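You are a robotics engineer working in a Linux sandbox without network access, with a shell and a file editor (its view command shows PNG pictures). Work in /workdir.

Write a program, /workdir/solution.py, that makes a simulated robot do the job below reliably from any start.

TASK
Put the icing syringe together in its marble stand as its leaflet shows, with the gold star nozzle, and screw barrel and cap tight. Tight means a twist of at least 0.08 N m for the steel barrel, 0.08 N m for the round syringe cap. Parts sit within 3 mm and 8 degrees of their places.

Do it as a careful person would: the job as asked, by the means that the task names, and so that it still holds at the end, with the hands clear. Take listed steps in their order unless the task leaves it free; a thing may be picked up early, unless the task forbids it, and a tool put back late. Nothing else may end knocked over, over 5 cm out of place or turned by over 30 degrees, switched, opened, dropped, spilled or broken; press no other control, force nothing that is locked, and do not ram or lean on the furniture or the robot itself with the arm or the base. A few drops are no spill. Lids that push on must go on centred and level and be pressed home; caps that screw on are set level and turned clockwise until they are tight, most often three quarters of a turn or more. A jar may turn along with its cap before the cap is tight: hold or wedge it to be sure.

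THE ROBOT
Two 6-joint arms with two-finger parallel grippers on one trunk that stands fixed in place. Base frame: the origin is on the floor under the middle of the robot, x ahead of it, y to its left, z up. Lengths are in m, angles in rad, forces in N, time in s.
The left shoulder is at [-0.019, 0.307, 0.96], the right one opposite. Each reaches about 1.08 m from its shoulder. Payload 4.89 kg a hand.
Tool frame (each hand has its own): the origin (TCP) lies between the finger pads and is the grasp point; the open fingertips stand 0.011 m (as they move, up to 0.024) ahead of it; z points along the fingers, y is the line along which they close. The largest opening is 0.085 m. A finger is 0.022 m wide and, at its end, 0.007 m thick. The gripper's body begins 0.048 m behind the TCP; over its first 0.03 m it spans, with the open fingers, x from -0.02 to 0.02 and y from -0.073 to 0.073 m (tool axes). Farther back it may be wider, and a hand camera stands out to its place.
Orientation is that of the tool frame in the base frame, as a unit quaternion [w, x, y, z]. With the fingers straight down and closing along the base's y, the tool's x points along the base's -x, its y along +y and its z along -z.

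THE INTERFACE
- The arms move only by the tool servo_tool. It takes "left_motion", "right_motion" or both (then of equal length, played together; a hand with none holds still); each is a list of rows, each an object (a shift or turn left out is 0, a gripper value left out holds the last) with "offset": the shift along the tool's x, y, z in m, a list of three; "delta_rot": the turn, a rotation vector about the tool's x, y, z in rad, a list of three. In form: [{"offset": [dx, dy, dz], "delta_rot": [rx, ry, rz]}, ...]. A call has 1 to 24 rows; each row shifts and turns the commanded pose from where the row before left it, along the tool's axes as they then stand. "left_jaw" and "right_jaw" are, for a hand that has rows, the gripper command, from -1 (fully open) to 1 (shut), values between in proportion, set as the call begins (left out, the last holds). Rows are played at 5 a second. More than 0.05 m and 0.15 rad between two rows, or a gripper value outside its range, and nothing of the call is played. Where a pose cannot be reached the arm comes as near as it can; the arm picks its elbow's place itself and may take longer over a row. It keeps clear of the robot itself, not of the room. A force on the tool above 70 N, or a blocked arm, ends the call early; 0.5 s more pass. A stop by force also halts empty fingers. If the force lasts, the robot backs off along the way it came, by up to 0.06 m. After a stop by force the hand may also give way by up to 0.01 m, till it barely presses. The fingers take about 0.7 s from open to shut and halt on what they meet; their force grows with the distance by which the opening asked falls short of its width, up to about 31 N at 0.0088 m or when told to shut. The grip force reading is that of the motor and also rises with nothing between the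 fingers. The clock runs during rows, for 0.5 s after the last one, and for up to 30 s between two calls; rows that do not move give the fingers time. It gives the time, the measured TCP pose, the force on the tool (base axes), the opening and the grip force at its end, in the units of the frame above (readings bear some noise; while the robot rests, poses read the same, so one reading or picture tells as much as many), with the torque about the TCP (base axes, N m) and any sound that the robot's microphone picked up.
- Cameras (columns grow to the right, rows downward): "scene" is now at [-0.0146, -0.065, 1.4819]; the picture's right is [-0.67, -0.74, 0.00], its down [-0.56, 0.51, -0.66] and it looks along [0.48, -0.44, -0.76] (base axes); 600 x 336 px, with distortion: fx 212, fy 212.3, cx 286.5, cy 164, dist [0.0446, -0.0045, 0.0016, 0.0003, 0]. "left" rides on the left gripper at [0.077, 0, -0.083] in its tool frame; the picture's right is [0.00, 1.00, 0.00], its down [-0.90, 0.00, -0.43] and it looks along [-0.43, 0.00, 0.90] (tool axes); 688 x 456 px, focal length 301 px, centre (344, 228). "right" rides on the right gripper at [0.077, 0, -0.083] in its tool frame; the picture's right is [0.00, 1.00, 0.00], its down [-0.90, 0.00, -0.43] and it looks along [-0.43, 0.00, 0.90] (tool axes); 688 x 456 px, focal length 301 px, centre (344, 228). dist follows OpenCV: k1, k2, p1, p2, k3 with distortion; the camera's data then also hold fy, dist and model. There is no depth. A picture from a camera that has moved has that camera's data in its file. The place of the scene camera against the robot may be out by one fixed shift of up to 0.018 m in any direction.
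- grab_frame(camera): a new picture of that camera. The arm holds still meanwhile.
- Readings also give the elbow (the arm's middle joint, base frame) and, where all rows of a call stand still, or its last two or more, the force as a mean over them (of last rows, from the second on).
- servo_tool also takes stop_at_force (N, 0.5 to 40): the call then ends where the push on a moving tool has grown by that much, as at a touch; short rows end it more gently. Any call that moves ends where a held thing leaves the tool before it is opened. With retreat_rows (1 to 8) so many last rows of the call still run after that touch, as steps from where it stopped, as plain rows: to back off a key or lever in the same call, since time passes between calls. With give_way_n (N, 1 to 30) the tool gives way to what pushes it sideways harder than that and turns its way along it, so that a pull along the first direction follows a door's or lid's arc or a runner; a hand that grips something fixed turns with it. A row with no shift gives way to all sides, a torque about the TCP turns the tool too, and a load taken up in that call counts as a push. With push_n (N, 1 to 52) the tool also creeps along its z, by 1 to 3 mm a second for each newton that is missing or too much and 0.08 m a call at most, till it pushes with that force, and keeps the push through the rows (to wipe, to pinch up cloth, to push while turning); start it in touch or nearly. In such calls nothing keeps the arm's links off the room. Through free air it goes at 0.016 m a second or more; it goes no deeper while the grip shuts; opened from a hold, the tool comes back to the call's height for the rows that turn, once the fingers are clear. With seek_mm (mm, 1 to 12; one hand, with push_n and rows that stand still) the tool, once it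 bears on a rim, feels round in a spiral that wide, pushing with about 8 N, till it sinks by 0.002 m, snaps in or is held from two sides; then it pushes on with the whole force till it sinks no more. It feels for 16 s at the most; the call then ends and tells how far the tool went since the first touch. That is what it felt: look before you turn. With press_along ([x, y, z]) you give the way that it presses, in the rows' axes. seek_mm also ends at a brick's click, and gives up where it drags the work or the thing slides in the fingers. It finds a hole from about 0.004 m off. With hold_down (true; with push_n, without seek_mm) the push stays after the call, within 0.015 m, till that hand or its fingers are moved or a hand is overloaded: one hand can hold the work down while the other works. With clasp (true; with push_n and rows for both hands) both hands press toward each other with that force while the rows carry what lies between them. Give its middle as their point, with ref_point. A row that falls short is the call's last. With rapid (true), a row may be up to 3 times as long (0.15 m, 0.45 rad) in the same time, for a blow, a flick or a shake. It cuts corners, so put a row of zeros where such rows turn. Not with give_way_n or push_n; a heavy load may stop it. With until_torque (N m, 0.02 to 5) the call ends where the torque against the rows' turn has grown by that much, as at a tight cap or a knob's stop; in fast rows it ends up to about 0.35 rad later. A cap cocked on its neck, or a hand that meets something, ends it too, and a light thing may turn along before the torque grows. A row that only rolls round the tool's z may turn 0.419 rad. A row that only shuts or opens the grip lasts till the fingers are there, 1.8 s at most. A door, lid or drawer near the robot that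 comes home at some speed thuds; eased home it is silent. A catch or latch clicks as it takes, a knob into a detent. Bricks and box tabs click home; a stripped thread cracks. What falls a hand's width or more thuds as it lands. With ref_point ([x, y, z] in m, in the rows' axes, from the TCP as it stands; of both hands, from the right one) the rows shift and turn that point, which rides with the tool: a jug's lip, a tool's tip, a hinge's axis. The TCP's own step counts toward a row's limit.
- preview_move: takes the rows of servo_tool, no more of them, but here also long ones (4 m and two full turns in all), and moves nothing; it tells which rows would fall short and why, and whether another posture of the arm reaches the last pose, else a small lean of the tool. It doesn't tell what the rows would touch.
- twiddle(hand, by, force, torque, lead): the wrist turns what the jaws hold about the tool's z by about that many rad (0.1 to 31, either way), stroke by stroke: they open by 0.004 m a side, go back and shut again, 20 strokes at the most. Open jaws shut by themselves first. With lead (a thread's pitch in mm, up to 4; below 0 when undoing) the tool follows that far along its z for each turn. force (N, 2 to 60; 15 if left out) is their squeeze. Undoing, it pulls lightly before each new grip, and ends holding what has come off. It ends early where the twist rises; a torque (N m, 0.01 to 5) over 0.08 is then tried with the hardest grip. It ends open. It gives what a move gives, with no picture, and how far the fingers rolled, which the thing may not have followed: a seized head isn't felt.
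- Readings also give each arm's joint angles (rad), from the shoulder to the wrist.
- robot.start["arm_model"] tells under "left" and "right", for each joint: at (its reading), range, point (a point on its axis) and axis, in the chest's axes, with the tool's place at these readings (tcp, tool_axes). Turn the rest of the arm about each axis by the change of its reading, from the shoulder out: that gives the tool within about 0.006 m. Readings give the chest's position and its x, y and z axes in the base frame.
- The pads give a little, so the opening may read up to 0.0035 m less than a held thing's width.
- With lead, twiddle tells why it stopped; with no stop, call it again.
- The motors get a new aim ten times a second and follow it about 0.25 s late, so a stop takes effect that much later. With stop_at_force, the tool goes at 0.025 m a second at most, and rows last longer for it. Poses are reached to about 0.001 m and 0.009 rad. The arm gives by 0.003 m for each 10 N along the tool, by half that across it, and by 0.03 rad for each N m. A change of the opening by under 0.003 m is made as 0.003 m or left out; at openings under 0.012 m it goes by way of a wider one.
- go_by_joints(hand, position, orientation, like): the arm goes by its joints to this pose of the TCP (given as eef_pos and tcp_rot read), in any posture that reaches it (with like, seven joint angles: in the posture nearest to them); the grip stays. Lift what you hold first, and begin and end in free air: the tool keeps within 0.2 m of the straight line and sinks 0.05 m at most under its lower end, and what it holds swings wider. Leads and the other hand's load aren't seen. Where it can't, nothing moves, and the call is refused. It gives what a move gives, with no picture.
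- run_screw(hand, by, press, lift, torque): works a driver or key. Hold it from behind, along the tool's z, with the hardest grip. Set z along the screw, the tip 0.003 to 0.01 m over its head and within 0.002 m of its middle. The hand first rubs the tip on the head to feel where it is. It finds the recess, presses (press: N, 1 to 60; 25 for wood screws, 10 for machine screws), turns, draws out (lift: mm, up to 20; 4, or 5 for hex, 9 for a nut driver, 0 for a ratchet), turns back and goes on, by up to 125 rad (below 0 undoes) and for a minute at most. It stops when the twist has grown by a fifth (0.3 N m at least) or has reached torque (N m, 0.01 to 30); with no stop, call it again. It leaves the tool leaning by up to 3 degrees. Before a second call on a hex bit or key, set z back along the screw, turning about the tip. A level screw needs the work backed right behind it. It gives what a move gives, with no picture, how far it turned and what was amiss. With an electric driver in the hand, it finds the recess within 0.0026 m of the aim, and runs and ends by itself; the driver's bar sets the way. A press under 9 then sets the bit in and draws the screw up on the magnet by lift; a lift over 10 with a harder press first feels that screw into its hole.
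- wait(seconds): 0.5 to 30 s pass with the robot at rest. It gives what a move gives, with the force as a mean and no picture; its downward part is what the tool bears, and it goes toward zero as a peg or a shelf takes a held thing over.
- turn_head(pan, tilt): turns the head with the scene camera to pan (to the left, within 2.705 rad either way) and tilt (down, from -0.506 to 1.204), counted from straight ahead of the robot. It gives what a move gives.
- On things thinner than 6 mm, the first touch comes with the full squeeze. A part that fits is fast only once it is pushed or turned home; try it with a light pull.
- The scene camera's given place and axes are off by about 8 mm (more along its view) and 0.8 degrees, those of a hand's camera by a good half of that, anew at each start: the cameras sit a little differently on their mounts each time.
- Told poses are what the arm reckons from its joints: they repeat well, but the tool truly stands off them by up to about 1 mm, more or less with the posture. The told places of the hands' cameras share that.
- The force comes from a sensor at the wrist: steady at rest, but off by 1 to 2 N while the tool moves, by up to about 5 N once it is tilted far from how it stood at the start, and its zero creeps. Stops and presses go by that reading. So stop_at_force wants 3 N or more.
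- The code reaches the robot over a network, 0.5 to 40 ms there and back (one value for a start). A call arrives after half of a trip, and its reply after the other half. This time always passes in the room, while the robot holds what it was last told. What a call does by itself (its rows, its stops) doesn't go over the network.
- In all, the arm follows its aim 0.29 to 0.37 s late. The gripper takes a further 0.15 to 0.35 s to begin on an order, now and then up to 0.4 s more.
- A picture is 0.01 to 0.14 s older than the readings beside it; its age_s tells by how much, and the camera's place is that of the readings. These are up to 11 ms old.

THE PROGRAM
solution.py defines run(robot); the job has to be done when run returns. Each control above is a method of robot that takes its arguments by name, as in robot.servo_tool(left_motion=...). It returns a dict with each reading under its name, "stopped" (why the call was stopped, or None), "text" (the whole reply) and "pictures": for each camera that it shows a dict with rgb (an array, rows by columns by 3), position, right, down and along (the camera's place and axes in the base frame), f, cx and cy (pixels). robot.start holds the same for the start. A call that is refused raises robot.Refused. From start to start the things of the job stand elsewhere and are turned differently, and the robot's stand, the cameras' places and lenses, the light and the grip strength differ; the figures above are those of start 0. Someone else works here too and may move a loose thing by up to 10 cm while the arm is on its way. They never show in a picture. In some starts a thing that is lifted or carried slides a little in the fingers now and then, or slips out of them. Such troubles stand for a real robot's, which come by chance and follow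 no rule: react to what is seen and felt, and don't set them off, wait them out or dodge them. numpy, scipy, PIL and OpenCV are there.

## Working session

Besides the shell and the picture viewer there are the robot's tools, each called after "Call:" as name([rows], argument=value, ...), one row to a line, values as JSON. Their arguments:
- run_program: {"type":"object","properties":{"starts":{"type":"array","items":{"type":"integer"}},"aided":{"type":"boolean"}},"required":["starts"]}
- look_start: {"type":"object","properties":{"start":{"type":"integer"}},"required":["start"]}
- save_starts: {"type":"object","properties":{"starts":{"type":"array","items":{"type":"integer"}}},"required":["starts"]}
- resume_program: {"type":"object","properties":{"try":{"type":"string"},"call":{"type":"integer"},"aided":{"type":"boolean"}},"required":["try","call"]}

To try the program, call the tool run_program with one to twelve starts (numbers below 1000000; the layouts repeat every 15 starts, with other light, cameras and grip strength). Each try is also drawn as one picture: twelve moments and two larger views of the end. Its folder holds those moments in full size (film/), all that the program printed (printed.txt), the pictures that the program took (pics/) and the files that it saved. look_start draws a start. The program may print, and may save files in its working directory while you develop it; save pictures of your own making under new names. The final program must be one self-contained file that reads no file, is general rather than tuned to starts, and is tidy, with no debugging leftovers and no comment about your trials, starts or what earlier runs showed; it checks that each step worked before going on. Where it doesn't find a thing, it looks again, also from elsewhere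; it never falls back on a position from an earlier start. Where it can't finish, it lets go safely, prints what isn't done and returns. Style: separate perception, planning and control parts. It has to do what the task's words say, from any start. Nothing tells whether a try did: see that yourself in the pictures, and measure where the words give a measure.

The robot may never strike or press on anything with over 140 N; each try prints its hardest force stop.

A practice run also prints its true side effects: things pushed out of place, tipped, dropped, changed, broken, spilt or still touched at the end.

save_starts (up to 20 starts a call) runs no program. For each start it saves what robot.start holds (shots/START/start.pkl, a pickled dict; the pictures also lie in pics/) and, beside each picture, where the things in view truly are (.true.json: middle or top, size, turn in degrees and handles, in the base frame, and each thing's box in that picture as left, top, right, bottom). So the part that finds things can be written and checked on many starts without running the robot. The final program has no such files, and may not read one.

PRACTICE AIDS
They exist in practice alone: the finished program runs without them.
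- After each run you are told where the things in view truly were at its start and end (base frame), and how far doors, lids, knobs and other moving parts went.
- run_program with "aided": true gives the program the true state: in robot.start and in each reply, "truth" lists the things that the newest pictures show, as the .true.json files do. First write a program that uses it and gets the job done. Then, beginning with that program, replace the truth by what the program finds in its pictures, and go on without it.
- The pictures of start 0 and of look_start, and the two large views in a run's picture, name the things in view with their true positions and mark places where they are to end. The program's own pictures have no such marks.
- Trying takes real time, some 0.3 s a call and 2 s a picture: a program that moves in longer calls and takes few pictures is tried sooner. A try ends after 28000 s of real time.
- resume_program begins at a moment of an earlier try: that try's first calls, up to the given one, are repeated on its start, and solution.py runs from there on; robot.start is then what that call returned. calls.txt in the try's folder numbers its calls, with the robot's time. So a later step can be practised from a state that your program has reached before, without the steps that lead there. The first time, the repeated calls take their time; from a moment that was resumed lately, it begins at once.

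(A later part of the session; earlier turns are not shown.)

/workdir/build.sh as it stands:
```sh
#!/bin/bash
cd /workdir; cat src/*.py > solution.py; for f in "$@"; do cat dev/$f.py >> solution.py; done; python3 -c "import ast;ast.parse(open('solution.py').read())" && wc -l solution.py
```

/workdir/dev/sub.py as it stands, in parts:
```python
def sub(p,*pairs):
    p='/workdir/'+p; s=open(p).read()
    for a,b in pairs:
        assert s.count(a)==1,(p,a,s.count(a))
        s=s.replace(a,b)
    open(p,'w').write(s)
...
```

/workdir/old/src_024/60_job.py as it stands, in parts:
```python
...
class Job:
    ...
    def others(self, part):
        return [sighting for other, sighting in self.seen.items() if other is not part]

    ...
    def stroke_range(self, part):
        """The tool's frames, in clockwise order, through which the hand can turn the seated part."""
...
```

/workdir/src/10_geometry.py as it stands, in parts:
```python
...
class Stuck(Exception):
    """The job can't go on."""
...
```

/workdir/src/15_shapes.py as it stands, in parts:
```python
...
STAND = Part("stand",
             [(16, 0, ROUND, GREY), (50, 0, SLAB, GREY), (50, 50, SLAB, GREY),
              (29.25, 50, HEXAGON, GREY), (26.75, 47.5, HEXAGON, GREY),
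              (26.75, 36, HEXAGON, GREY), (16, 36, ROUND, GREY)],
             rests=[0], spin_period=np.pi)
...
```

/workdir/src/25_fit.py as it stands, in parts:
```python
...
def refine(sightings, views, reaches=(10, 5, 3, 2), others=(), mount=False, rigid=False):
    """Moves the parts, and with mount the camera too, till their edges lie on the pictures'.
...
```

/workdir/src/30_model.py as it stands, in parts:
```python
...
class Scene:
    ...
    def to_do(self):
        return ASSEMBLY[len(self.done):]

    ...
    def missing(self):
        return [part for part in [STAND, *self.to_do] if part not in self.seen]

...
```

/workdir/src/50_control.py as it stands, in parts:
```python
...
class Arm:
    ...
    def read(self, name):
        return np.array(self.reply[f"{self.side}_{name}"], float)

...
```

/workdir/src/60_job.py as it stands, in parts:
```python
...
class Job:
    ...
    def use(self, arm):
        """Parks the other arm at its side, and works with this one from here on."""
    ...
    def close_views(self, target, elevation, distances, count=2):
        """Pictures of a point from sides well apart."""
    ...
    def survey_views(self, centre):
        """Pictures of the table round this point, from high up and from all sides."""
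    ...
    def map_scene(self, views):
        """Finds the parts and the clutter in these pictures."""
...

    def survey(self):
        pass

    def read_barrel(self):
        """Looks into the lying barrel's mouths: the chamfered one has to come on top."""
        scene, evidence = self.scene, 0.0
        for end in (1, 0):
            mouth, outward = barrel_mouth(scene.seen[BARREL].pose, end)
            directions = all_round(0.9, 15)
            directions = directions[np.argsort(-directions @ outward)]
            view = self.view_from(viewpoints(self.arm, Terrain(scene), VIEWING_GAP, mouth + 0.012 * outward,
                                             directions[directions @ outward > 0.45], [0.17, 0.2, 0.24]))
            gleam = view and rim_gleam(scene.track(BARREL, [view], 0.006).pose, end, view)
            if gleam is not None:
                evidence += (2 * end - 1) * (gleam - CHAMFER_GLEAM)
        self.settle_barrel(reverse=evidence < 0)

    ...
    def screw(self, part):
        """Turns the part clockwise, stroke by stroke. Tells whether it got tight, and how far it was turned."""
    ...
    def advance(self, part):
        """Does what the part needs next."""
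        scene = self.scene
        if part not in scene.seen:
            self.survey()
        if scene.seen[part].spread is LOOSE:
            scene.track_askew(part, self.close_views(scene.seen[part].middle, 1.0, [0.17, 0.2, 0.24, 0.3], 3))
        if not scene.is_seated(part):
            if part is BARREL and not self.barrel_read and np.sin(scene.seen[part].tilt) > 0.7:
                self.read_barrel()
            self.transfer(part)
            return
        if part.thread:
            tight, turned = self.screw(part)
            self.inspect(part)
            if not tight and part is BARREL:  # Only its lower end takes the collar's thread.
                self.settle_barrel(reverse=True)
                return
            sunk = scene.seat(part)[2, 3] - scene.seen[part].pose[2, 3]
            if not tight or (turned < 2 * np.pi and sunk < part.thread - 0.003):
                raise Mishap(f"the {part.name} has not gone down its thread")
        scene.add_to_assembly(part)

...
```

```bash
cd /workdir && cat dev/sub.py && cat src/20_camera.py && cat src/25_fit.py
```

```text
def sub(p,*pairs):
    p='/workdir/'+p; s=open(p).read()
    for a,b in pairs:
        assert s.count(a)==1,(p,a,s.count(a))
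        s=s.replace(a,b)
    open(p,'w').write(s)
def between(p,a,b,new):
    p='/workdir/'+p; s=open(p).read(); i=s.index(a); j=s.index(b,i) if b else len(s)
    open(p,'w').write(s[:i]+new+s[j:])


# ======================================================================================
# PERCEPTION: pictures, the hand camera's true mount, the parts and the clutter
# ======================================================================================

MOUNT_SPREAD = np.array([0.004, 0.004, 0.008, 0.008, 0.008, 0.008])
LEAST_SCORE = {STAND: 0.5, COLLAR: 0.5, NOZZLE: 0.27, BARREL: 0.5, PLUNGER: 0.45, CAP: 0.6}
LEAST_KNOWN_SCORE = 0.27
CHAMFER_GLEAM = 0.19


def ramp(value, zero, one):
    return np.clip((value - zero) / (one - zero), 0, 1)


def sample(image, pixels):
    """The image's values at pixels given as a table of any two dimensions."""
    return cv2.remap(image, np.float32(pixels), None, cv2.INTER_LINEAR, borderMode=cv2.BORDER_REPLICATE)


@dataclass
class Grid:
    """Square cells over the work area."""
    corner: np.ndarray
    step: float
    size: int

    @classmethod
    def around(cls, centre, width, step):
        return cls(np.asarray(centre[:2]) - width / 2, step, round(width / step))

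    def finer(self, times):
        return Grid(self.corner, self.step / times, self.size * times)

    @cached_property
    def points(self):
        return self.corner + self.step * np.moveaxis(np.indices((self.size,) * 2), 0, -1)

    def cells(self, points):
        return np.clip(np.round((points[..., :2] - self.corner) / self.step).astype(int), 0, self.size - 1)

    def at(self, values, points):
        cells = self.cells(points)
        return values[cells[..., 0], cells[..., 1]]


IN_REACH = Grid.around([0.7, 0], 2.0, 0.02)


@dataclass
class Camera:
    """What is learnt about a hand camera: its mount's error, and the table's colour on each cell in reach."""
    error: np.ndarray = field(default_factory=lambda: np.zeros(6))
    table_colour: np.ndarray = None


def nudge(change):
    return frame(change[:3], turn(change[3:]))


class View:
    """One picture of a hand camera, with the hand's state when it was taken."""

    def __init__(self, picture, camera, tool, gap):
        self.picture, self.rgb, self.camera, self.tool, self.gap = picture, picture["rgb"], camera, tool, gap
        axes = np.column_stack([unit(picture[name]) for name in ("right", "down", "along")])
        self.told = frame(picture["position"], axes)
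        self.focal = picture["f"]
        self.centre = np.array([picture["cx"], picture["cy"]]) - 0.5
        self.lens = np.array([[self.focal, 0, self.centre[0]], [0, self.focal, self.centre[1]], [0, 0, 1]])
        self.shades = np.log(cv2.GaussianBlur(np.float32(self.rgb), (0, 0), 0.7) + 8)

    @property
    def chroma(self):
        return self.shades[..., [0, 2]] - self.shades[..., [1]]

    @property
    def pose(self):
        return self.told @ nudge(self.camera.error)

    @property
    def mount(self):
        return invert(self.tool) @ self.pose

    def backdrop(self):
        """For each pixel, the colour that the table has in the light where it looks."""
        pose, size = self.pose, self.rgb.shape[1::-1]
        rays = unit(self.rays(np.dstack(np.meshgrid(*(np.arange(3.5, end, 8) for end in size))))) @ pose[:3, :3].T
        spots = pose[:2, 3] + rays[..., :2] * (pose[2, 3] - TABLE_Z) / np.maximum(-rays[..., 2:], 0.45)
        return cv2.resize(sample(self.camera.table_colour, (spots - IN_REACH.corner)[..., ::-1] / IN_REACH.step), size)

    @cached_property
    def materials(self):
        """How much each pixel looks like table, pink, gold and grey, judged against the table."""
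        red, blue = np.moveaxis(self.chroma - self.backdrop(), -1, 0)
        red = red + 0.1 * ramp(np.exp(self.shades[..., 0]), 240, 258)  # what overexposure cuts off
        magenta, cool = red + 0.6 * blue, blue - 0.6 * red
        plain = ramp(cool, -0.28, -0.16)
        return np.float32(np.stack([
            ramp(np.abs(magenta), 0.085, 0.045) * plain * ramp(cool, 0.3, 0.2),
            ramp(magenta, 0.24, 0.42) * ramp(blue, -0.02, 0.1) * ramp(red, 1.2, 0.95),
            ramp(blue + 0.3 * np.minimum(red, 0.4), -0.15, -0.36),
            ramp(magenta, 0.04, 0.09) * ramp(magenta, 0.36, 0.26) * plain], -1))

    @cached_property
    def clear(self):
        """One where the hand is out of the way, and zero on the picture's border."""
        mask = np.float32(~self.hand_mask(2))
        mask[:2] = mask[-2:] = mask[:, :2] = mask[:, -2:] = 0
        return mask

    def pixels(self, local):
        return self.centre + self.focal * local[..., :2] / np.maximum(local[..., 2:], 1e-3)

    def project(self, points):
        pose = self.pose
        return self.pixels((points - pose[:3, 3]) @ pose[:3, :3])

    def rays(self, pixels):
        return np.concatenate([(pixels - self.centre) / self.focal, np.ones_like(pixels[..., :1])], -1)

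    def flatten(self, image, grid, height):
        """The image as cast on the level plane at this height, on the cells of the grid."""
        pose = self.pose
        plane = np.column_stack([[0, grid.step, 0], [grid.step, 0, 0], [*grid.corner, height] - pose[:3, 3]])
        warp = self.lens @ pose[:3, :3].T @ plane
        cells = np.arange(grid.size)
        ahead = warp[2, 0] * cells + warp[2, 1] * cells[:, None] + warp[2, 2] > 0.02
        flat = cv2.warpPerspective(image, warp, (grid.size,) * 2, flags=cv2.INTER_LINEAR | cv2.WARP_INVERSE_MAP)
        flat[~ahead] = 0
        return flat

    def cover(self, faces, margin=0):
        """Mask of the pixels that the faces hide."""
        mask = np.zeros(self.rgb.shape[:2], np.uint8)
        for corners in np.clip(self.project(np.reshape(faces, (-1, 4, 3))), -4000, 4000):
            cv2.fillConvexPoly(mask, np.round(corners).astype(np.int32), 1)
        return cv2.dilate(mask, np.ones((2 * margin + 1,) * 2, np.uint8)) > 0

    def hand_mask(self, margin):
        boxes = gripper_boxes(self.gap)[:-3]
        boxes[..., 2] = np.maximum(boxes[..., 2], -0.085)
        return self.cover(carry(self.tool, box_faces(boxes)), margin)


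def reading_offset(views):
    """The steady level shift between the tool's readings and the places told for its camera."""
    tools = np.array([view.tool for view in views])
    gaps = np.array([view.told[:3, 3] for view in views]) - tools[:, :3, 3]
    terms = np.concatenate([tools[:, :3, :3], np.tile(np.eye(3, 2), (len(views), 1, 1))], 2)
    return np.append(np.linalg.lstsq(terms.reshape(-1, 5), gaps.ravel(), rcond=None)[0][3:], 0)


def match_features(views):
    """Pairs of rays, each with the numbers of its two views, that show the same spot."""
    rays, descriptors = [], []
    for view in views:
        keys, found = cv2.SIFT_create(1500, contrastThreshold=0.015).detectAndCompute(
            cv2.cvtColor(view.rgb, cv2.COLOR_RGB2GRAY), np.uint8(~view.hand_mask(10)))
        rays.append(view.rays(np.array([key.pt for key in keys]) - 0.25))
        descriptors.append(np.sqrt(found / found.sum(1, keepdims=True)))
    numbers, pairs = [], []
    for i, j in itertools.combinations(range(len(views)), 2):
        if difference(views[i].told, views[j].told)[0] < 0.04:
            continue
        distance = 1 - descriptors[i] @ descriptors[j].T
        nearest, two = distance.argmin(1), np.partition(distance, 1, 1)
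        good = (two[:, 0] < 0.64 * two[:, 1]) & (distance.argmin(0)[nearest] == np.arange(len(nearest)))
        numbers += [(i, j)] * good.sum()
        pairs.append(np.stack([rays[i][good], rays[j][nearest[good]]], 1))
    return np.array(numbers), np.concatenate(pairs)


class Features:
    """Spots that were recognised in two views each."""

    def __init__(self, views):
        self.views = views
        self.numbers, self.pairs = match_features(views)

    def lines(self, error):
        poses = (np.array([view.told for view in self.views]) @ nudge(error))[self.numbers]
        return poses[..., :3, 3], np.einsum("nkij,nkj->nki", poses[..., :3, :3], self.pairs)

    def misses(self, error):
        """By how many pixels the two rays to each spot pass each other."""
        origins, rays = self.lines(error)
        normals = np.cross(unit(origins[:, 1] - origins[:, 0])[:, None], rays)
        return self.views[0].focal * np.sum(normals[:, 0] * rays[:, 1], 1) / np.linalg.norm(normals, axis=(1, 2))

    def mount_error(self):
        """The error of the camera's mount with which the rays meet best."""
        best = np.zeros(6)
        for gate in (12, 3, 1.5):
            near = np.abs(self.misses(best)) < gate
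            best = least_squares(lambda error: np.append(self.misses(error)[near], error / MOUNT_SPREAD),
                                 best, loss="cauchy", f_scale=gate / 4, x_scale=MOUNT_SPREAD).x
        return best

    def points(self):
        error = self.views[0].camera.error
        origins, rays = self.lines(error)
        rays = unit(rays)
        normal = np.cross(rays[:, 0], rays[:, 1])
        sine = np.maximum(np.linalg.norm(normal, axis=1), 1e-6)
        depth = np.sum(np.cross(origins[:, 1] - origins[:, 0], rays[:, 1]) * normal, 1) / sine ** 2
        sound = (np.abs(self.misses(error)) < 1.5) & (sine > 0.15) & (depth > 0.05)
        return (origins[:, 0] + depth[:, None] * rays[:, 0])[sound]


def commonest_colour(views, centre):
    """The commonest pale colour round this point of the table, which is the table's own."""
    grid = Grid.around(centre, 0.5, 0.01)
    colours = np.concatenate([view.flatten(view.chroma, grid, TABLE_Z)[
        view.flatten(view.clear, grid, TABLE_Z) > 0.99] for view in views])
    colours = colours[np.all(np.abs(colours - [0, -0.15]) < [0.25, 0.3], 1)]
    colours = colours[::len(colours) // 2000 + 1]
    counts = neighbour_counts(colours, 0.04)
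    common = colours[counts > 0.5 * counts.max()]
    colour = common[np.argmin(common @ [1, 0.6])]
    for _ in range(5):
        colour = np.median(colours[np.linalg.norm(colours - colour, axis=1) < 0.06], 0)
    return colour


def learn_table_colour(views, centre):
    """Follows the table's colour outward from this point, as the light on it gets warmer or cooler."""
    def spread(values):
        return sum(share * cv2.GaussianBlur(np.float32(values), (0, 0), width) for share, width in ((1, 3), (0.05, 12)))

    colour, drift = commonest_colour(views, centre), np.zeros((IN_REACH.size,) * 2)
    red, blue = np.moveaxis([view.flatten(view.chroma, IN_REACH, TABLE_Z) - colour for view in views], -1, 0)
    magenta, cool = red + 0.6 * blue, blue - 0.6 * red
    alike = (np.abs(magenta) < 0.045) & [view.flatten(view.clear, IN_REACH, TABLE_Z) > 0.99 for view in views]
    for reach in np.linspace(0.25, 0.7, 12):
        table = alike & (np.abs(cool - drift) < 0.08) & (np.linalg.norm(IN_REACH.points - centre, axis=-1) < reach)
        drift = spread(np.sum(table * cool, 0)) / (spread(table.sum(0)) + 1e-4)
    views[0].camera.table_colour = np.float32(colour + drift[..., None] * np.array([-0.6, 1]) / 1.36)


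def calibrate(features, centre):
    """Learns the camera's mount and the table's colour. Gives the shift that the tool's readings need."""
    views, shift = features.views, reading_offset(features.views)
    for view in views:
        view.tool = shifted(view.tool, shift)
    views[0].camera.error = features.mount_error()
    learn_table_colour(views, centre)
    return shift


RESTING = np.array([0.02, 0.02, 1e-5, 1e-4, 1e-4, 0.5])
LOOSE = np.array([0.01, 0.01, 0.01, 0.2, 0.2, 0.2])
SEATED = np.array([0.002, 0.002, 0.003, 1e-4, 1e-4, 0.05])
ACROSS_SIGHT = np.array([0.005, 0.005, 1e-5, 1e-4, 1e-4, 1e-4])
IN_HAND = np.array([0.004, 0.001, 0.004, 0.003, 0.01, 0.003])


@dataclass(eq=False)
class Sighting:
    """A part at a pose. spread tells how far a fit may shift and turn it along the given axes."""
    part: Part
    pose: np.ndarray
    spread: np.ndarray = field(default_factory=lambda: RESTING)
    axes: np.ndarray = field(default_factory=lambda: np.eye(3))
    score: float = 0.0

    @property
    def middle(self):
        return self.part.middle(self.pose)

    @property
    def tilt(self):
        return np.arccos(np.clip(self.pose[2, 2], -1, 1))

    def share_inside(self, other):
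        """How much of the part lies well inside the other's hull."""
        points = carry(invert(other.pose) @ self.pose, self.part.centres)
        depths = -np.max(points @ other.part.hull[:, :3].T + other.part.hull[:, 3], 1)
        return np.average(depths > 0.003, weights=self.part.areas)

    def is_possible(self, others):
        """Not in the table, nor in another part, unless it has dropped into the stand's socket."""
        over_socket = any(other.part is STAND and np.linalg.norm((self.middle - other.middle)[:2]) < 0.02
                          for other in others) and self.middle[2] > TABLE_Z + STAND.length
        return carry(self.pose, self.part.centres)[:, 2].min() > TABLE_Z - 0.004 and (over_socket or not any(
            max(self.share_inside(other), other.share_inside(self)) > 0.1 for other in others))

    def faces_toward(self, view):
        """The faces that are turned to the camera, in the camera's frame, and which they are."""
        local = invert(view.pose) @ self.pose
        front = np.sum((invert(local)[:3, 3] - self.part.centres) * self.part.normals, 1) > 0
        return carry(local, self.part.faces[front]), front


def first_hits(rays, faces):
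    """For each ray, the multiple of it at which it first meets one of the faces."""
    if not len(faces):
        return np.full(len(rays), np.inf)
    walls = np.cross(faces, np.roll(faces, -1, 1))
    inside = (np.float32(rays) @ np.float32(walls.transpose(1, 2, 0)) <= 0).all(0)
    ray, face = np.nonzero(inside)
    normals = face_normals(faces)
    hits = np.full(len(rays), np.inf)
    np.minimum.at(hits, ray, np.sum(normals * faces[:, 0], 1)[face] / np.sum(rays[ray] * normals[face], 1))
    return hits


def unhidden(points, view, sighting, others):
    """Which of the sighting's points, given in the camera's frame, the picture can show."""
    seen = (points[:, 2] > 0.03) & (sample(view.clear, view.pixels(points)[None])[0] > 0.99)
    eye = view.pose[:3, 3]
    sight = unit(sighting.middle - eye)
    for other in [sighting] + [other for other in others if other.part is not sighting.part]:
        room = other.part.radius + other.part.length / 2 + sighting.part.radius + sighting.part.length / 2
        if np.linalg.norm(np.cross(other.middle - eye, sight)) < room:
            seen[seen] = first_hits(points[seen], other.faces_toward(view)[0]) > 0.994
    return seen


def find_edges(sighting, view, reach, others):
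    """Looks up to reach pixels to both sides of the part's edges for their match in the picture.

    Returns points on the edges in the camera's frame, the edges' normals in the picture, how far
    along those the matches lie, how clear they are and which edges belong to the outline.
    """
    part = sighting.part
    faces, front = sighting.faces_toward(view)
    facing = front[part.sides]
    chosen = np.flatnonzero((facing[:, 0] != facing[:, 1]) | (part.creases & facing[:, 0]))
    ends = carry(invert(view.pose) @ sighting.pose, part.edges[chosen])
    seen = unhidden(ends.mean(1), view, sighting, others)
    if not seen.any():
        return None
    chosen, ends = chosen[seen], ends[seen]
    points, stretch = ends.mean(1), np.diff(view.pixels(ends), axis=1)[:, 0]
    pixels, along = view.pixels(points), unit(stretch)
    normals = along[:, ::-1] * [1, -1]
    ahead, behind = (np.isfinite(first_hits(view.rays(pixels + way * normals), faces)) for way in (0.7, -0.7))
    normals[ahead & ~behind] *= -1
    outline = ahead != behind

    steps = np.arange(-reach - 2, reach + 2.1, 0.5)
    line = pixels[:, None] + steps[:, None] * normals[:, None]
    shades = sum(sample(view.shades, line + way * along[:, None]) for way in (-1.5, 0, 1.5)) / 3
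    slope = shades[:, 5:-3] - shades[:, 3:-5]
    grey = slope.mean(-1, keepdims=True)
    strength = np.sqrt(grey[..., 0] ** 2 + 2 * np.sum((slope - grey) ** 2, -1))
    material = part.materials[part.sides[chosen, np.argmax(facing[chosen], 1)]]
    likeness = sample(view.materials, line)[np.arange(len(line)), :, material]
    border = np.where(outline[:, None], 0.1 + likeness[:, :-8] * (1 - likeness[:, 8:]), 1)
    peaks = np.zeros_like(strength, bool)
    peaks[:, 1:-1] = (strength[:, 1:-1] >= strength[:, :-2]) & (strength[:, 1:-1] > strength[:, 2:])
    merit = peaks * np.sqrt(strength) * border * np.exp(-0.5 * (steps[4:-4] / reach) ** 2)
    merit *= sample(view.clear, line[:, 4:-4]) > 0.99
    rows, best = np.arange(len(line)), np.clip(merit.argmax(1), 1, merit.shape[1] - 2)
    before, peak, after = (strength[rows, best + way] for way in (-1, 0, 1))
    offsets = steps[4:-4][best] + np.clip(0.25 * (after - before) / (2 * peak - before - after + 1e-9), -0.3, 0.3)
    clarity = ramp(peak, 0.012, 0.05) * (merit[rows, best] > 0)
    lengths = np.minimum(np.linalg.norm(stretch, axis=1), 16)
    lengths *= outline | (part.breadths[chosen] * view.focal / points[:, 2] > 3)  # finer ones blur together
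    return points, normals, offsets, clarity, lengths, outline


def refine(sightings, views, reaches=(10, 5, 3, 2), others=(), mount=False, rigid=False):
    """Moves the parts, and with mount the camera too, till their edges lie on the pictures'.

    With rigid, all the parts move as the first one does.
    """
    leaders = [0 if rigid else number for number in range(len(sightings))]
    spread = np.concatenate([sighting.spread for sighting in sightings]
                            + [MOUNT_SPREAD / 2 if mount else np.full(6, 1e-9)])
    moved = np.zeros(len(spread))
    for reach in reaches:
        pivots = [frame(sighting.middle, sighting.axes) for sighting in sightings]
        slopes, misses, weights = [np.zeros((0, len(spread)))], [[]], [[]]
        for (number, sighting), view in itertools.product(zip(leaders, sightings), views):
            edges = find_edges(sighting, view, reach, [*others, *sightings])
            if edges is None:
                continue
            points, normals, offsets, clarity, lengths, outline = edges
            pull = np.column_stack([normals, -np.sum(normals * points[:, :2], 1) / points[:, 2]])
            pull *= view.focal / points[:, 2:]
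            pivot = invert(view.pose) @ pivots[number]
            axes, lever = pivot[:3, :3], points - pivot[:3, 3]
            slope = np.zeros((len(points), len(spread)))
            slope[:, 6 * number:6 * number + 6] = np.hstack([pull @ axes, np.cross(lever, pull) @ axes])
            slope[:, -6:] = -np.hstack([pull, np.cross(points, pull)])
            slopes.append(slope * spread)
            misses.append(offsets)
            weights.append(clarity * lengths / 8 * np.where(outline, 1, 0.7 if reach <= 3 else 0.1))
        slopes, misses, weights = map(np.concatenate, (slopes, misses, weights))
        change = np.zeros(len(spread))
        for tolerance in reach * np.array([1, 0.5, 0.3, 0.3]):
            weighted = slopes.T * weights / (1 + ((misses - slopes @ change) / tolerance) ** 2)
            change = np.linalg.solve(weighted @ slopes + np.eye(len(spread)), weighted @ misses - moved)
        moved += change
        *changes, mount_change = (change * spread).reshape(-1, 6)
        for number, sighting in zip(leaders, sightings):
            sighting.pose = pivots[number] @ nudge(changes[number]) @ invert(pivots[number]) @ sighting.pose
        views[0].camera.error = views[0].camera.error + mount_change


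def agreement(sighting, views, others=()):
    """From 0 to 1: how well the pictures bear out the part's edges and colours. None if unseen."""
    part, sums = sighting.part, np.zeros((6, 2))
    for view in views:
        edges = find_edges(sighting, view, 3, others)
        if edges is None:
            continue
        _, _, offsets, clarity, lengths, outline = edges
        matched = clarity * ramp(np.abs(offsets), 1.8, 0.8)
        sums[0] += [matched @ (lengths * outline), lengths @ outline]
        sums[1] += [matched @ lengths, lengths.sum()]
        faces, front = sighting.faces_toward(view)
        points = faces.mean(1)
        areas = -np.sum(face_normals(faces) * points, 1) * part.areas[front] / points[:, 2] ** 3
        areas *= unhidden(points, view, sighting, others)
        materials = part.materials[front]
        likeness = sample(view.materials, view.pixels(points)[None])[0, np.arange(len(points)), materials]
        np.add.at(sums, 2 + materials, np.column_stack([likeness * areas, areas]))
    if sums[1, 1] < 60:
        return None
    shares = sums[:, 0] / np.maximum(sums[:, 1], 1e-9)
    return shares[:2].mean() * np.sqrt(shares[2:][sums[2:, 1] > 0].min(initial=1))


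def likeliest(sightings):
    return max(filter(None, sightings), key=lambda sighting: sighting.score, default=None)


def locate(sighting, views, shifts, others=()):
    """The best of the fits that start from the sighting, shifted along its axes in each way."""
    fits = [replace(sighting, pose=shifted(sighting.pose, sighting.axes @ shift)) for shift in shifts]
    for fit in fits:
        refine([fit], views, (6, 4, 3, 2), others)
        fit.score = agreement(fit, views, others) or 0.0
    return max(fits, key=lambda fit: fit.score - 8 * np.linalg.norm(fit.middle - sighting.middle))


class Volume:
    """The pictures' materials, fused on level layers over the table.

    shares tells how much of the pictures show each material at a place, and table_votes how many
    show the table's top on each cell.
    """
    LAYER = 0.008
    LEVELS = TABLE_Z + LAYER * np.arange(26)

    def __init__(self, views, grid):
        self.views, self.grid = views, grid
        self.shares = np.zeros((4, len(self.LEVELS), grid.size, grid.size), np.float32)
        counts = np.zeros_like(self.shares[0])
        for view in views:
            masked = view.materials * view.clear[..., None]
            for layer, height in enumerate(self.LEVELS):
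                self.shares[:, layer] += np.moveaxis(view.flatten(masked, grid, height), -1, 0)
                counts[layer] += view.flatten(view.clear, grid, height)
        self.shares /= counts + 0.2
        self.table_votes = self.shares[TABLE, 0] * counts[0]

    def template(self, part, faces, pose):
        """Cells, materials and weights: for the part's colours on it, and against the same ones round it."""
        centres, normals = carry(pose, part.centres[faces]), part.normals[faces] @ pose[:3, :3].T
        outer = np.sum(part.normals[faces, :2] * part.centres[faces, :2], 1) > -1e-4
        outer &= np.abs(normals[:, 2]) < 0.8
        points = np.concatenate([centres - 0.002 * normals, (centres + 0.012 * unit(normals * [1, 1, 0]))[outer]])
        cells = np.round(points / [self.grid.step, self.grid.step, self.LAYER]).astype(int)
        weights = [1 / len(faces)] * len(faces) + [-1 / outer.sum()] * outer.sum()
        return zip(cells, part.materials[np.append(faces, faces[outer])], weights)

    def candidates(self, part, tilt, support, floor):
        """The poses in which the part, resting at this tilt, would best explain the colours over the floor."""
        random, materials = np.random.default_rng(0), np.unique(part.materials)
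        groups = [np.flatnonzero(part.materials == material) for material in materials]
        faces = np.concatenate([random.choice(group, 40, p=part.areas[group] / part.areas[group].sum())
                                for group in groups])
        period = 2 * np.pi if tilt % 180 else part.spin_period
        yaws = np.arange(0, period + 0.01, np.radians(10))
        margin = 20
        size = self.grid.size - 2 * margin
        scores = np.zeros((len(yaws), size, size), np.float32)
        sharp = {material: self.shares[material] ** 3 * (self.LEVELS[:, None, None] >= floor) for material in materials}
        for score, yaw in zip(scores, yaws):
            pose = part.resting(tilt, np.zeros(2), yaw, support - TABLE_Z)
            for (i, j, layer), material, weight in self.template(part, faces, pose):
                shares = sharp[material][min(layer, len(self.LEVELS) - 1)]
                score += weight * shares[margin + i:, margin + j:][:size, :size]
        best = scores.max(0)
        peaks = np.argwhere((best == ndimage.maximum_filter(best, 7)) & (best > max(0.5 * best.max(), 0.12)))
        return [part.resting(tilt, self.grid.points[margin + i, margin + j], yaws[scores[:, i, j].argmax()], support)
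                for i, j in sorted(peaks, key=lambda cell: -best[tuple(cell)])[:4]]
```

```bash
cd /workdir && cat > /tmp/e.py <<'EOF'
exec(open('/workdir/dev/sub.py').read())
sub('src/60_job.py',
('''    def survey(self):
        pass
''','''    def survey(self):
        """Finds the parts and the clutter afresh, and looks further round while a part is missing."""
        arm, scene, centre = self.arm, self.scene, self.scene.centre
        views = self.survey_views(centre)
        self.map_scene(views)
        for elsewhere in ([0, 0.25], [0, -0.25], [0.2, 0]):
            if scene.missing:
                self.map_scene(views + self.survey_views(centre + elsewhere))
        self.barrel_read = False
        if scene.missing and scene.missing[0] in [STAND, *scene.to_do[:1]]:
            raise Stuck(f"the {scene.missing[0].name} can't be found")
        if not arm.calibrated:
            views += self.close_views(scene.seen[STAND].middle, 1.2, [0.2, 0.24, 0.3])
            refine(scene.others(), views, (3, 2, 2), mount=True)
            arm.calibrated = True
'''),
('''        if part.thread:
            tight, turned = self.screw(part)
''','''        if part.thread:
            arm = max(self.arms, key=lambda arm: len(stroke_range(arm.kinematics, scene, part)) * (1 + (arm is self.arm)))
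            if arm is not self.arm:
                self.use(arm)
                self.survey()
                return
            tight, turned = self.screw(part)
'''))
EOF
python3 /tmp/e.py; cat src/10_geometry.py; cat dev/replay.py dev/record.py
```

```text
"""Assembles the icing syringe in its marble stand, in the order of the leaflet:
collar, star nozzle, barrel (screwed tight), plunger, cap (screwed tight).

The file has five parts: geometry, perception, planning, control and the job itself.
Units are m, rad, N and s; frames are 4x4 matrices in the robot's base frame.
"""
import itertools
from dataclasses import dataclass, field, replace
from functools import cached_property, lru_cache

import cv2
import numpy as np
from scipy import ndimage
from scipy.optimize import least_squares
from scipy.spatial import ConvexHull, KDTree
from scipy.spatial.transform import Rotation


class Mishap(Exception):
    """A step went otherwise than planned; the job looks again and tries anew."""


class Stuck(Exception):
    """The job can't go on."""


# ======================================================================================
# GEOMETRY: frames, the arms, the gripper and the parts
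# ======================================================================================

TABLE_Z = 0.74
UP = np.array([0.0, 0.0, 1.0])
FINGERS_DOWN = np.diag([-1.0, 1.0, -1.0])
FULL_GAP = 0.085


def unit(v):
    v = np.asarray(v, float)
    return v / np.maximum(np.linalg.norm(v, axis=-1, keepdims=True), 1e-12)


def dot(a, b):
    return np.sum(a * b, -1)


def wrap(angle, period=2 * np.pi):
    return (angle + period / 2) % period - period / 2


def heading(angle):
    return np.stack([np.cos(angle), np.sin(angle), np.zeros_like(angle)], -1)


def all_round(elevation, degrees):
    """Directions at this elevation, so many degrees apart."""
    return np.cos(elevation) * heading(np.radians(np.arange(0, 360, degrees))) + np.sin(elevation) * UP


def neighbour_counts(points, radius):
    return KDTree(points).query_ball_point(points, radius, return_length=True)


def frame(position=(0, 0, 0), rotation=np.eye(3)):
    """Builds one frame, or a stack of them."""
    position, rotation = np.asarray(position, float), np.asarray(rotation, float)
    out = np.zeros(np.broadcast_shapes(position.shape[:-1], rotation.shape[:-2]) + (4, 4))
    out[..., :3, :3], out[..., :3, 3], out[..., 3, 3] = rotation, position, 1.0
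    return out


def invert(frames):
    back = np.swapaxes(frames[..., :3, :3], -1, -2)
    return frame(-np.einsum("...ij,...j->...i", back, frames[..., :3, 3]), back)


def carry(frames, points):
    """Points given in each of the frames, as seen from outside."""
    return points @ np.swapaxes(frames[..., :3, :3], -1, -2) + frames[..., None, :3, 3]


def turn(vector):
    vector = np.asarray(vector, float)
    return Rotation.from_rotvec(vector.reshape(-1, 3)).as_matrix().reshape(vector.shape + (3,))


def yawed(angle):
    return turn(np.multiply.outer(angle, UP))


def facing(along):
    """Axes whose z points this way, for one direction or a stack of them."""
    right = unit(np.cross(along, [1, 0, 0.01]))
    return np.stack([right, np.cross(unit(along), right), unit(along)], -1)


def shifted(frames, shift):
    out = frames.copy()
    out[..., :3, 3] += shift
    return out


def difference(a, b):
    """Distance and angle between two frames."""
    return (np.linalg.norm(a[:3, 3] - b[:3, 3]),
            Rotation.from_matrix(a[:3, :3].T @ b[:3, :3]).magnitude())


def tool_rotation(yaw, roll=0.0, pitch=0.0):
    """Fingers down with the camera looking toward yaw; pitch leans the fingers that way."""
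    angles = np.stack(np.broadcast_arrays(yaw, roll, np.negative(pitch)), -1)
    matrices = Rotation.from_euler("ZXY", angles.reshape(-1, 3)).as_matrix()
    return matrices.reshape(angles.shape + (3,)) @ FINGERS_DOWN


def tool_angles(rotation):
    return Rotation.from_matrix(rotation @ FINGERS_DOWN).as_euler("ZXY") * [1, 1, -1]


class Kinematics:
    """Closed-form inverse kinematics of one arm, elbow up, from the robot's own model."""

    def __init__(self, start, side):
        model = start["arm_model"][side]
        point, axis = np.array(model["point"]), np.array(model["axis"])
        self.base = point[0] + start["chest position"]
        self.sign, self.side = axis[0][2], np.sign(self.base[1])
        across = axis[1]
        self.upper, self.fore = np.linalg.norm(np.cross(point[[3, 4]] - point[[1, 3]], across), axis=1)
        self.offset = (point[5] - point[0]) @ across
        self.wrist = abs((point[6] - point[5]) @ axis[5])
        self.hand = abs((np.array(model["tcp"]) - point[5]) @ axis[6])
        self.limits = np.array(model["range"])[[0, 1, 3, 4, 5, 6]]
        self.limits += [[0.1, -0.1], [0.1, -0.1], [0.3, -0.17], [0.1, -0.1], [0, 0], [0.1, -0.1]]
        self.limits[4] = 0.35, np.pi - 0.35

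    def solve(self, tools, slack=0.0):
        """Joint angles, whether they keep within slack of their limits, and the links' end points."""
        along, back = tools[..., :3, 2], -tools[..., :3, 0]
        wrist = tools[..., :3, 3] - self.hand * along
        reach = wrist - self.base
        radius = np.maximum(np.hypot(reach[..., 0], reach[..., 1]), abs(self.offset) + 1e-3)
        swing = np.arctan2(reach[..., 1], reach[..., 0]) - np.arcsin(self.offset / radius)
        out, across = heading(swing), heading(swing + np.pi / 2)
        link = unit(np.cross(along, across))
        far, high = dot(reach - self.wrist * link, out), (reach - self.wrist * link)[..., 2]
        cosine = (far ** 2 + high ** 2 - self.upper ** 2 - self.fore ** 2) / (2 * self.upper * self.fore)
        elbow = np.arccos(np.clip(cosine, -1, 1))
        lift = np.arctan2(far, high) - np.arctan2(self.fore * np.sin(elbow),
                                                  self.upper + self.fore * np.cos(elbow))
        joints = np.stack([
            self.sign * swing, lift, elbow,
            lift + elbow + np.arctan2(link[..., 2], dot(link, out)),
            np.arccos(np.clip(self.sign * dot(along, across), -1, 1)),
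            self.sign * np.arctan2(dot(np.cross(link, back), along), dot(link, back))], -1)
        allowed = np.all((joints >= self.limits[:, 0] - slack) & (joints <= self.limits[:, 1] + slack), -1)
        elbow_at = self.base + self.upper * (np.sin(lift)[..., None] * out + np.cos(lift)[..., None] * UP)
        knee = wrist - self.wrist * link
        return joints, allowed, np.stack([elbow_at, knee - self.offset * across, knee, wrist], -2)

    def coordinates(self, tool):
        """Position, yaw, roll and pitch, with the yaw counted as the last joint winds."""
        joints = self.solve(tool)[0]
        yaw, roll, pitch = tool_angles(tool[:3, :3])
        wound = self.sign * (joints[0] - joints[5])
        return np.array([*tool[:3, 3], wound + wrap(yaw - wound), roll, pitch])

    def path(self, tools, step=0.012, angle_step=0.07):
        """Closely spaced frames through the given ones."""
        knots = [self.coordinates(tool) for tool in tools]
        rows = [knots[0][None]]
        for a, b in zip(knots, knots[1:]):
            count = int(np.ceil(max(np.linalg.norm(b[:3] - a[:3]) / step,
                                    np.abs(b[3:] - a[3:]).sum() / angle_step, 1)))
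            rows.append(np.linspace(a, b, count + 1)[1:])
        rows = np.concatenate(rows)
        return frame(rows[:, :3], tool_rotation(*rows[:, 3:].T))


def tip_reach(gap):
    """How far the fingertips stand ahead of the TCP at this opening."""
    return np.interp(gap, [0, 0.017, 0.029, 0.042, 0.053, 0.0685, 0.085],
                     [0.024, 0.0244, 0.0238, 0.0223, 0.0203, 0.0168, 0.011])
# replays recorded replies: python3 dev/replay.py RUN ; exec it for replay(run) / class Fake
import resource
exec(open('/workdir/dev/common.py').read())
class End(BaseException): pass
def peak(): return resource.getrusage(0).ru_maxrss//1024
class Fake:
    class Refused(Exception): pass
    def __init__(s,run):
        s.f=open(glob.glob('/workdir/runs/%s*/replies.pkl'%run)[-1],'rb'); s.start=pickle.load(s.f); s.n=0; s.worst=0; s.truth={}
    def __getattr__(s,n):
        def f(**k):
            try: m,a,g=pickle.load(s.f)
            except EOFError: raise End('eof')
            s.n+=1
            while m!=n and m=='servo_tool' and sum(len(v) for v in a.values() if isinstance(v,list))==1: m,a,g=pickle.load(s.f); s.n+=1
            if m!=n: raise End('call %d differs: %s for %s'%(s.n,n,m))
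            for q in k:
                if 'motion' in q:
                    tot=lambda r:np.sum([x.get('offset',[0,0,0]) for x in r],0)
                    d=np.abs(tot(k[q])-tot(a[q])).max() if q in a else 9
                    if d>max(s.worst,.0005): print('call',s.n,'differs by',round(d,4))
                    s.worst=max(s.worst,d)
            if isinstance(g,str): raise s.Refused(g)
            for t in g.get('truth') or []: s.truth[t['name']]=t
            return g
        return f
def watch(owner,name):
    old=getattr(owner,name) if owner else globals()[name]
    def new(*a,**k):
        p=peak(); r0=rss()
        try: return old(*a,**k)
        finally:
            if peak()>p+3: print('  peak %d -> %d in %s.%s (rss before %d)'%(p,peak(),owner.__name__ if owner else '',name,r0))
    setattr(owner,name,new) if owner else globals().__setitem__(name,new)
if __name__=='__main__':
    for o,ns in ((Terrain,'__init__ clearance'),(Volume,'__init__ candidates'),(View,'__init__ backdrop'),(Job,'survey advance find_work'),(None,'match_features clutter_heights work_centre viewpoints grip_options calibrate first_hits height_map commonest_colour refine')):
        for n in ns.split(): watch(o,n)
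    R=Fake(sys.argv[1]); print('start',peak())
    try: run(R)
    except End as e: print('END',e)
    print('calls',R.n,'worst',R.worst,'peak',peak(),'cpu',time.process_time())

# ---- records every reply (development only) ----
import pickle as _pk2, resource as _rs
class _Rec:
    def __init__(s,r):
        s.r=r; s.start=r.start; s.Refused=r.Refused; s.f=open('replies.pkl','wb'); _pk2.dump(dict(r.start),s.f)
    def __getattr__(s,n):
        def f(**k):
            try: g=getattr(s.r,n)(**k)
            except s.Refused as e:
                _pk2.dump((n,k,str(e)),s.f); raise
            _pk2.dump((n,k,{a:b for a,b in g.items() if a!='pictures' or n=='grab_frame'}),s.f); s.f.flush()
            return g
        return f
_run2=run
def run(robot):
    a=_rs.getrusage(0).ru_maxrss//1024
    _run2(_Rec(robot)); print('rss at start',a,'peak',_rs.getrusage(0).ru_maxrss//1024)
```

```bash
cd /workdir && cat > /tmp/e.py <<'EOF'
exec(open('/workdir/dev/sub.py').read())
sub('src/60_job.py',
('''            arm = max(self.arms, key=lambda arm: len(stroke_range(arm.kinematics, scene, part)) * (1 + (arm is self.arm)))
            if arm is not self.arm:
''','''            merits = [len(stroke_range(arm.kinematics, scene, part)) * (1 + (arm is self.arm)) for arm in self.arms]
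            if (arm := self.arms[np.argmax(merits)]) is not self.arm:
'''))
EOF
python3 /tmp/e.py; ./build.sh; awk 'length>120' solution.py; python3 dev/lint.py; python3 -c "
import numpy as np
from scipy.spatial import KDTree
p=np.zeros((0,3)); print(KDTree(p).query_ball_point(p,0.1,return_length=True))"; time python3 dev/replay.py 034_start120
```

```text
2015 solution.py
unused local self path
unused local height corner_grips
unused local width corner_grips
unused local depth corner_grips
unused local aside corner_grips
unused local grid commonest_colour
unused local rigid refine
unused local floor candidates
unused local random candidates
unused local score candidates
unused local fit detect
unused local floor detect
unused local pivot detect
unused local parts others
undefined parts top
unused local joints clearance
unused local onward transfers
unused local robot __init__
unused {'run'}
unused methods []
unread attrs set()
[]
start 97
  peak 99 -> 107 in View.__init__ (rss before 99)
  peak 110 -> 116 in .commonest_colour (rss before 110)
  peak 107 -> 133 in .work_centre (rss before 106)
  peak 97 -> 133 in Job.find_work (rss before 97)
  peak 139 -> 147 in View.__init__ (rss before 140)
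  peak 150 -> 154 in View.__init__ (rss before 150)
  peak 154 -> 218 in .match_features (rss before 154)
  peak 218 -> 257 in Volume.__init__ (rss before 174)
  peak 259 -> 265 in Volume.candidates (rss before 259)
  peak 133 -> 265 in Job.survey (rss before 104)
call 58 differs by 0.0142
Looking again: the hand did not arrive.
END call 60 differs: servo_tool for preview_move
calls 60 worst 0.014213122192431732 peak 265 cpu 22.306998884/workdir/src/40_planning.py:53: RuntimeWarning: overflow encountered in multiply
  self.millimetres[layer] = np.clip(np.round(1000 * self.grid.step * cells), 0, 255)

real	0m14.489s
user	0m21.983s
sys	0m0.368s
```

```bash
cd /workdir && cat > /tmp/e.py <<'EOF'
exec(open('/workdir/dev/sub.py').read())
sub('src/40_planning.py',
('''            self.millimetres[layer] = np.clip(np.round(1000 * self.grid.step * cells), 0, 255)
''','''            self.millimetres[layer] = np.round(1000 * np.clip(self.grid.step * cells, 0, 0.25))
'''))
EOF
python3 /tmp/e.py; ./build.sh record; free -m; df -h /workdir | tail -1; du -sh runs
```

```text
2033 solution.py
               total        used        free      shared  buff/cache   available
Mem:            3984         338        3412          13         468        3645
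Swap:              0           0           0
/dev/vda        252G   13G   69G  16% /
11G	runs
```

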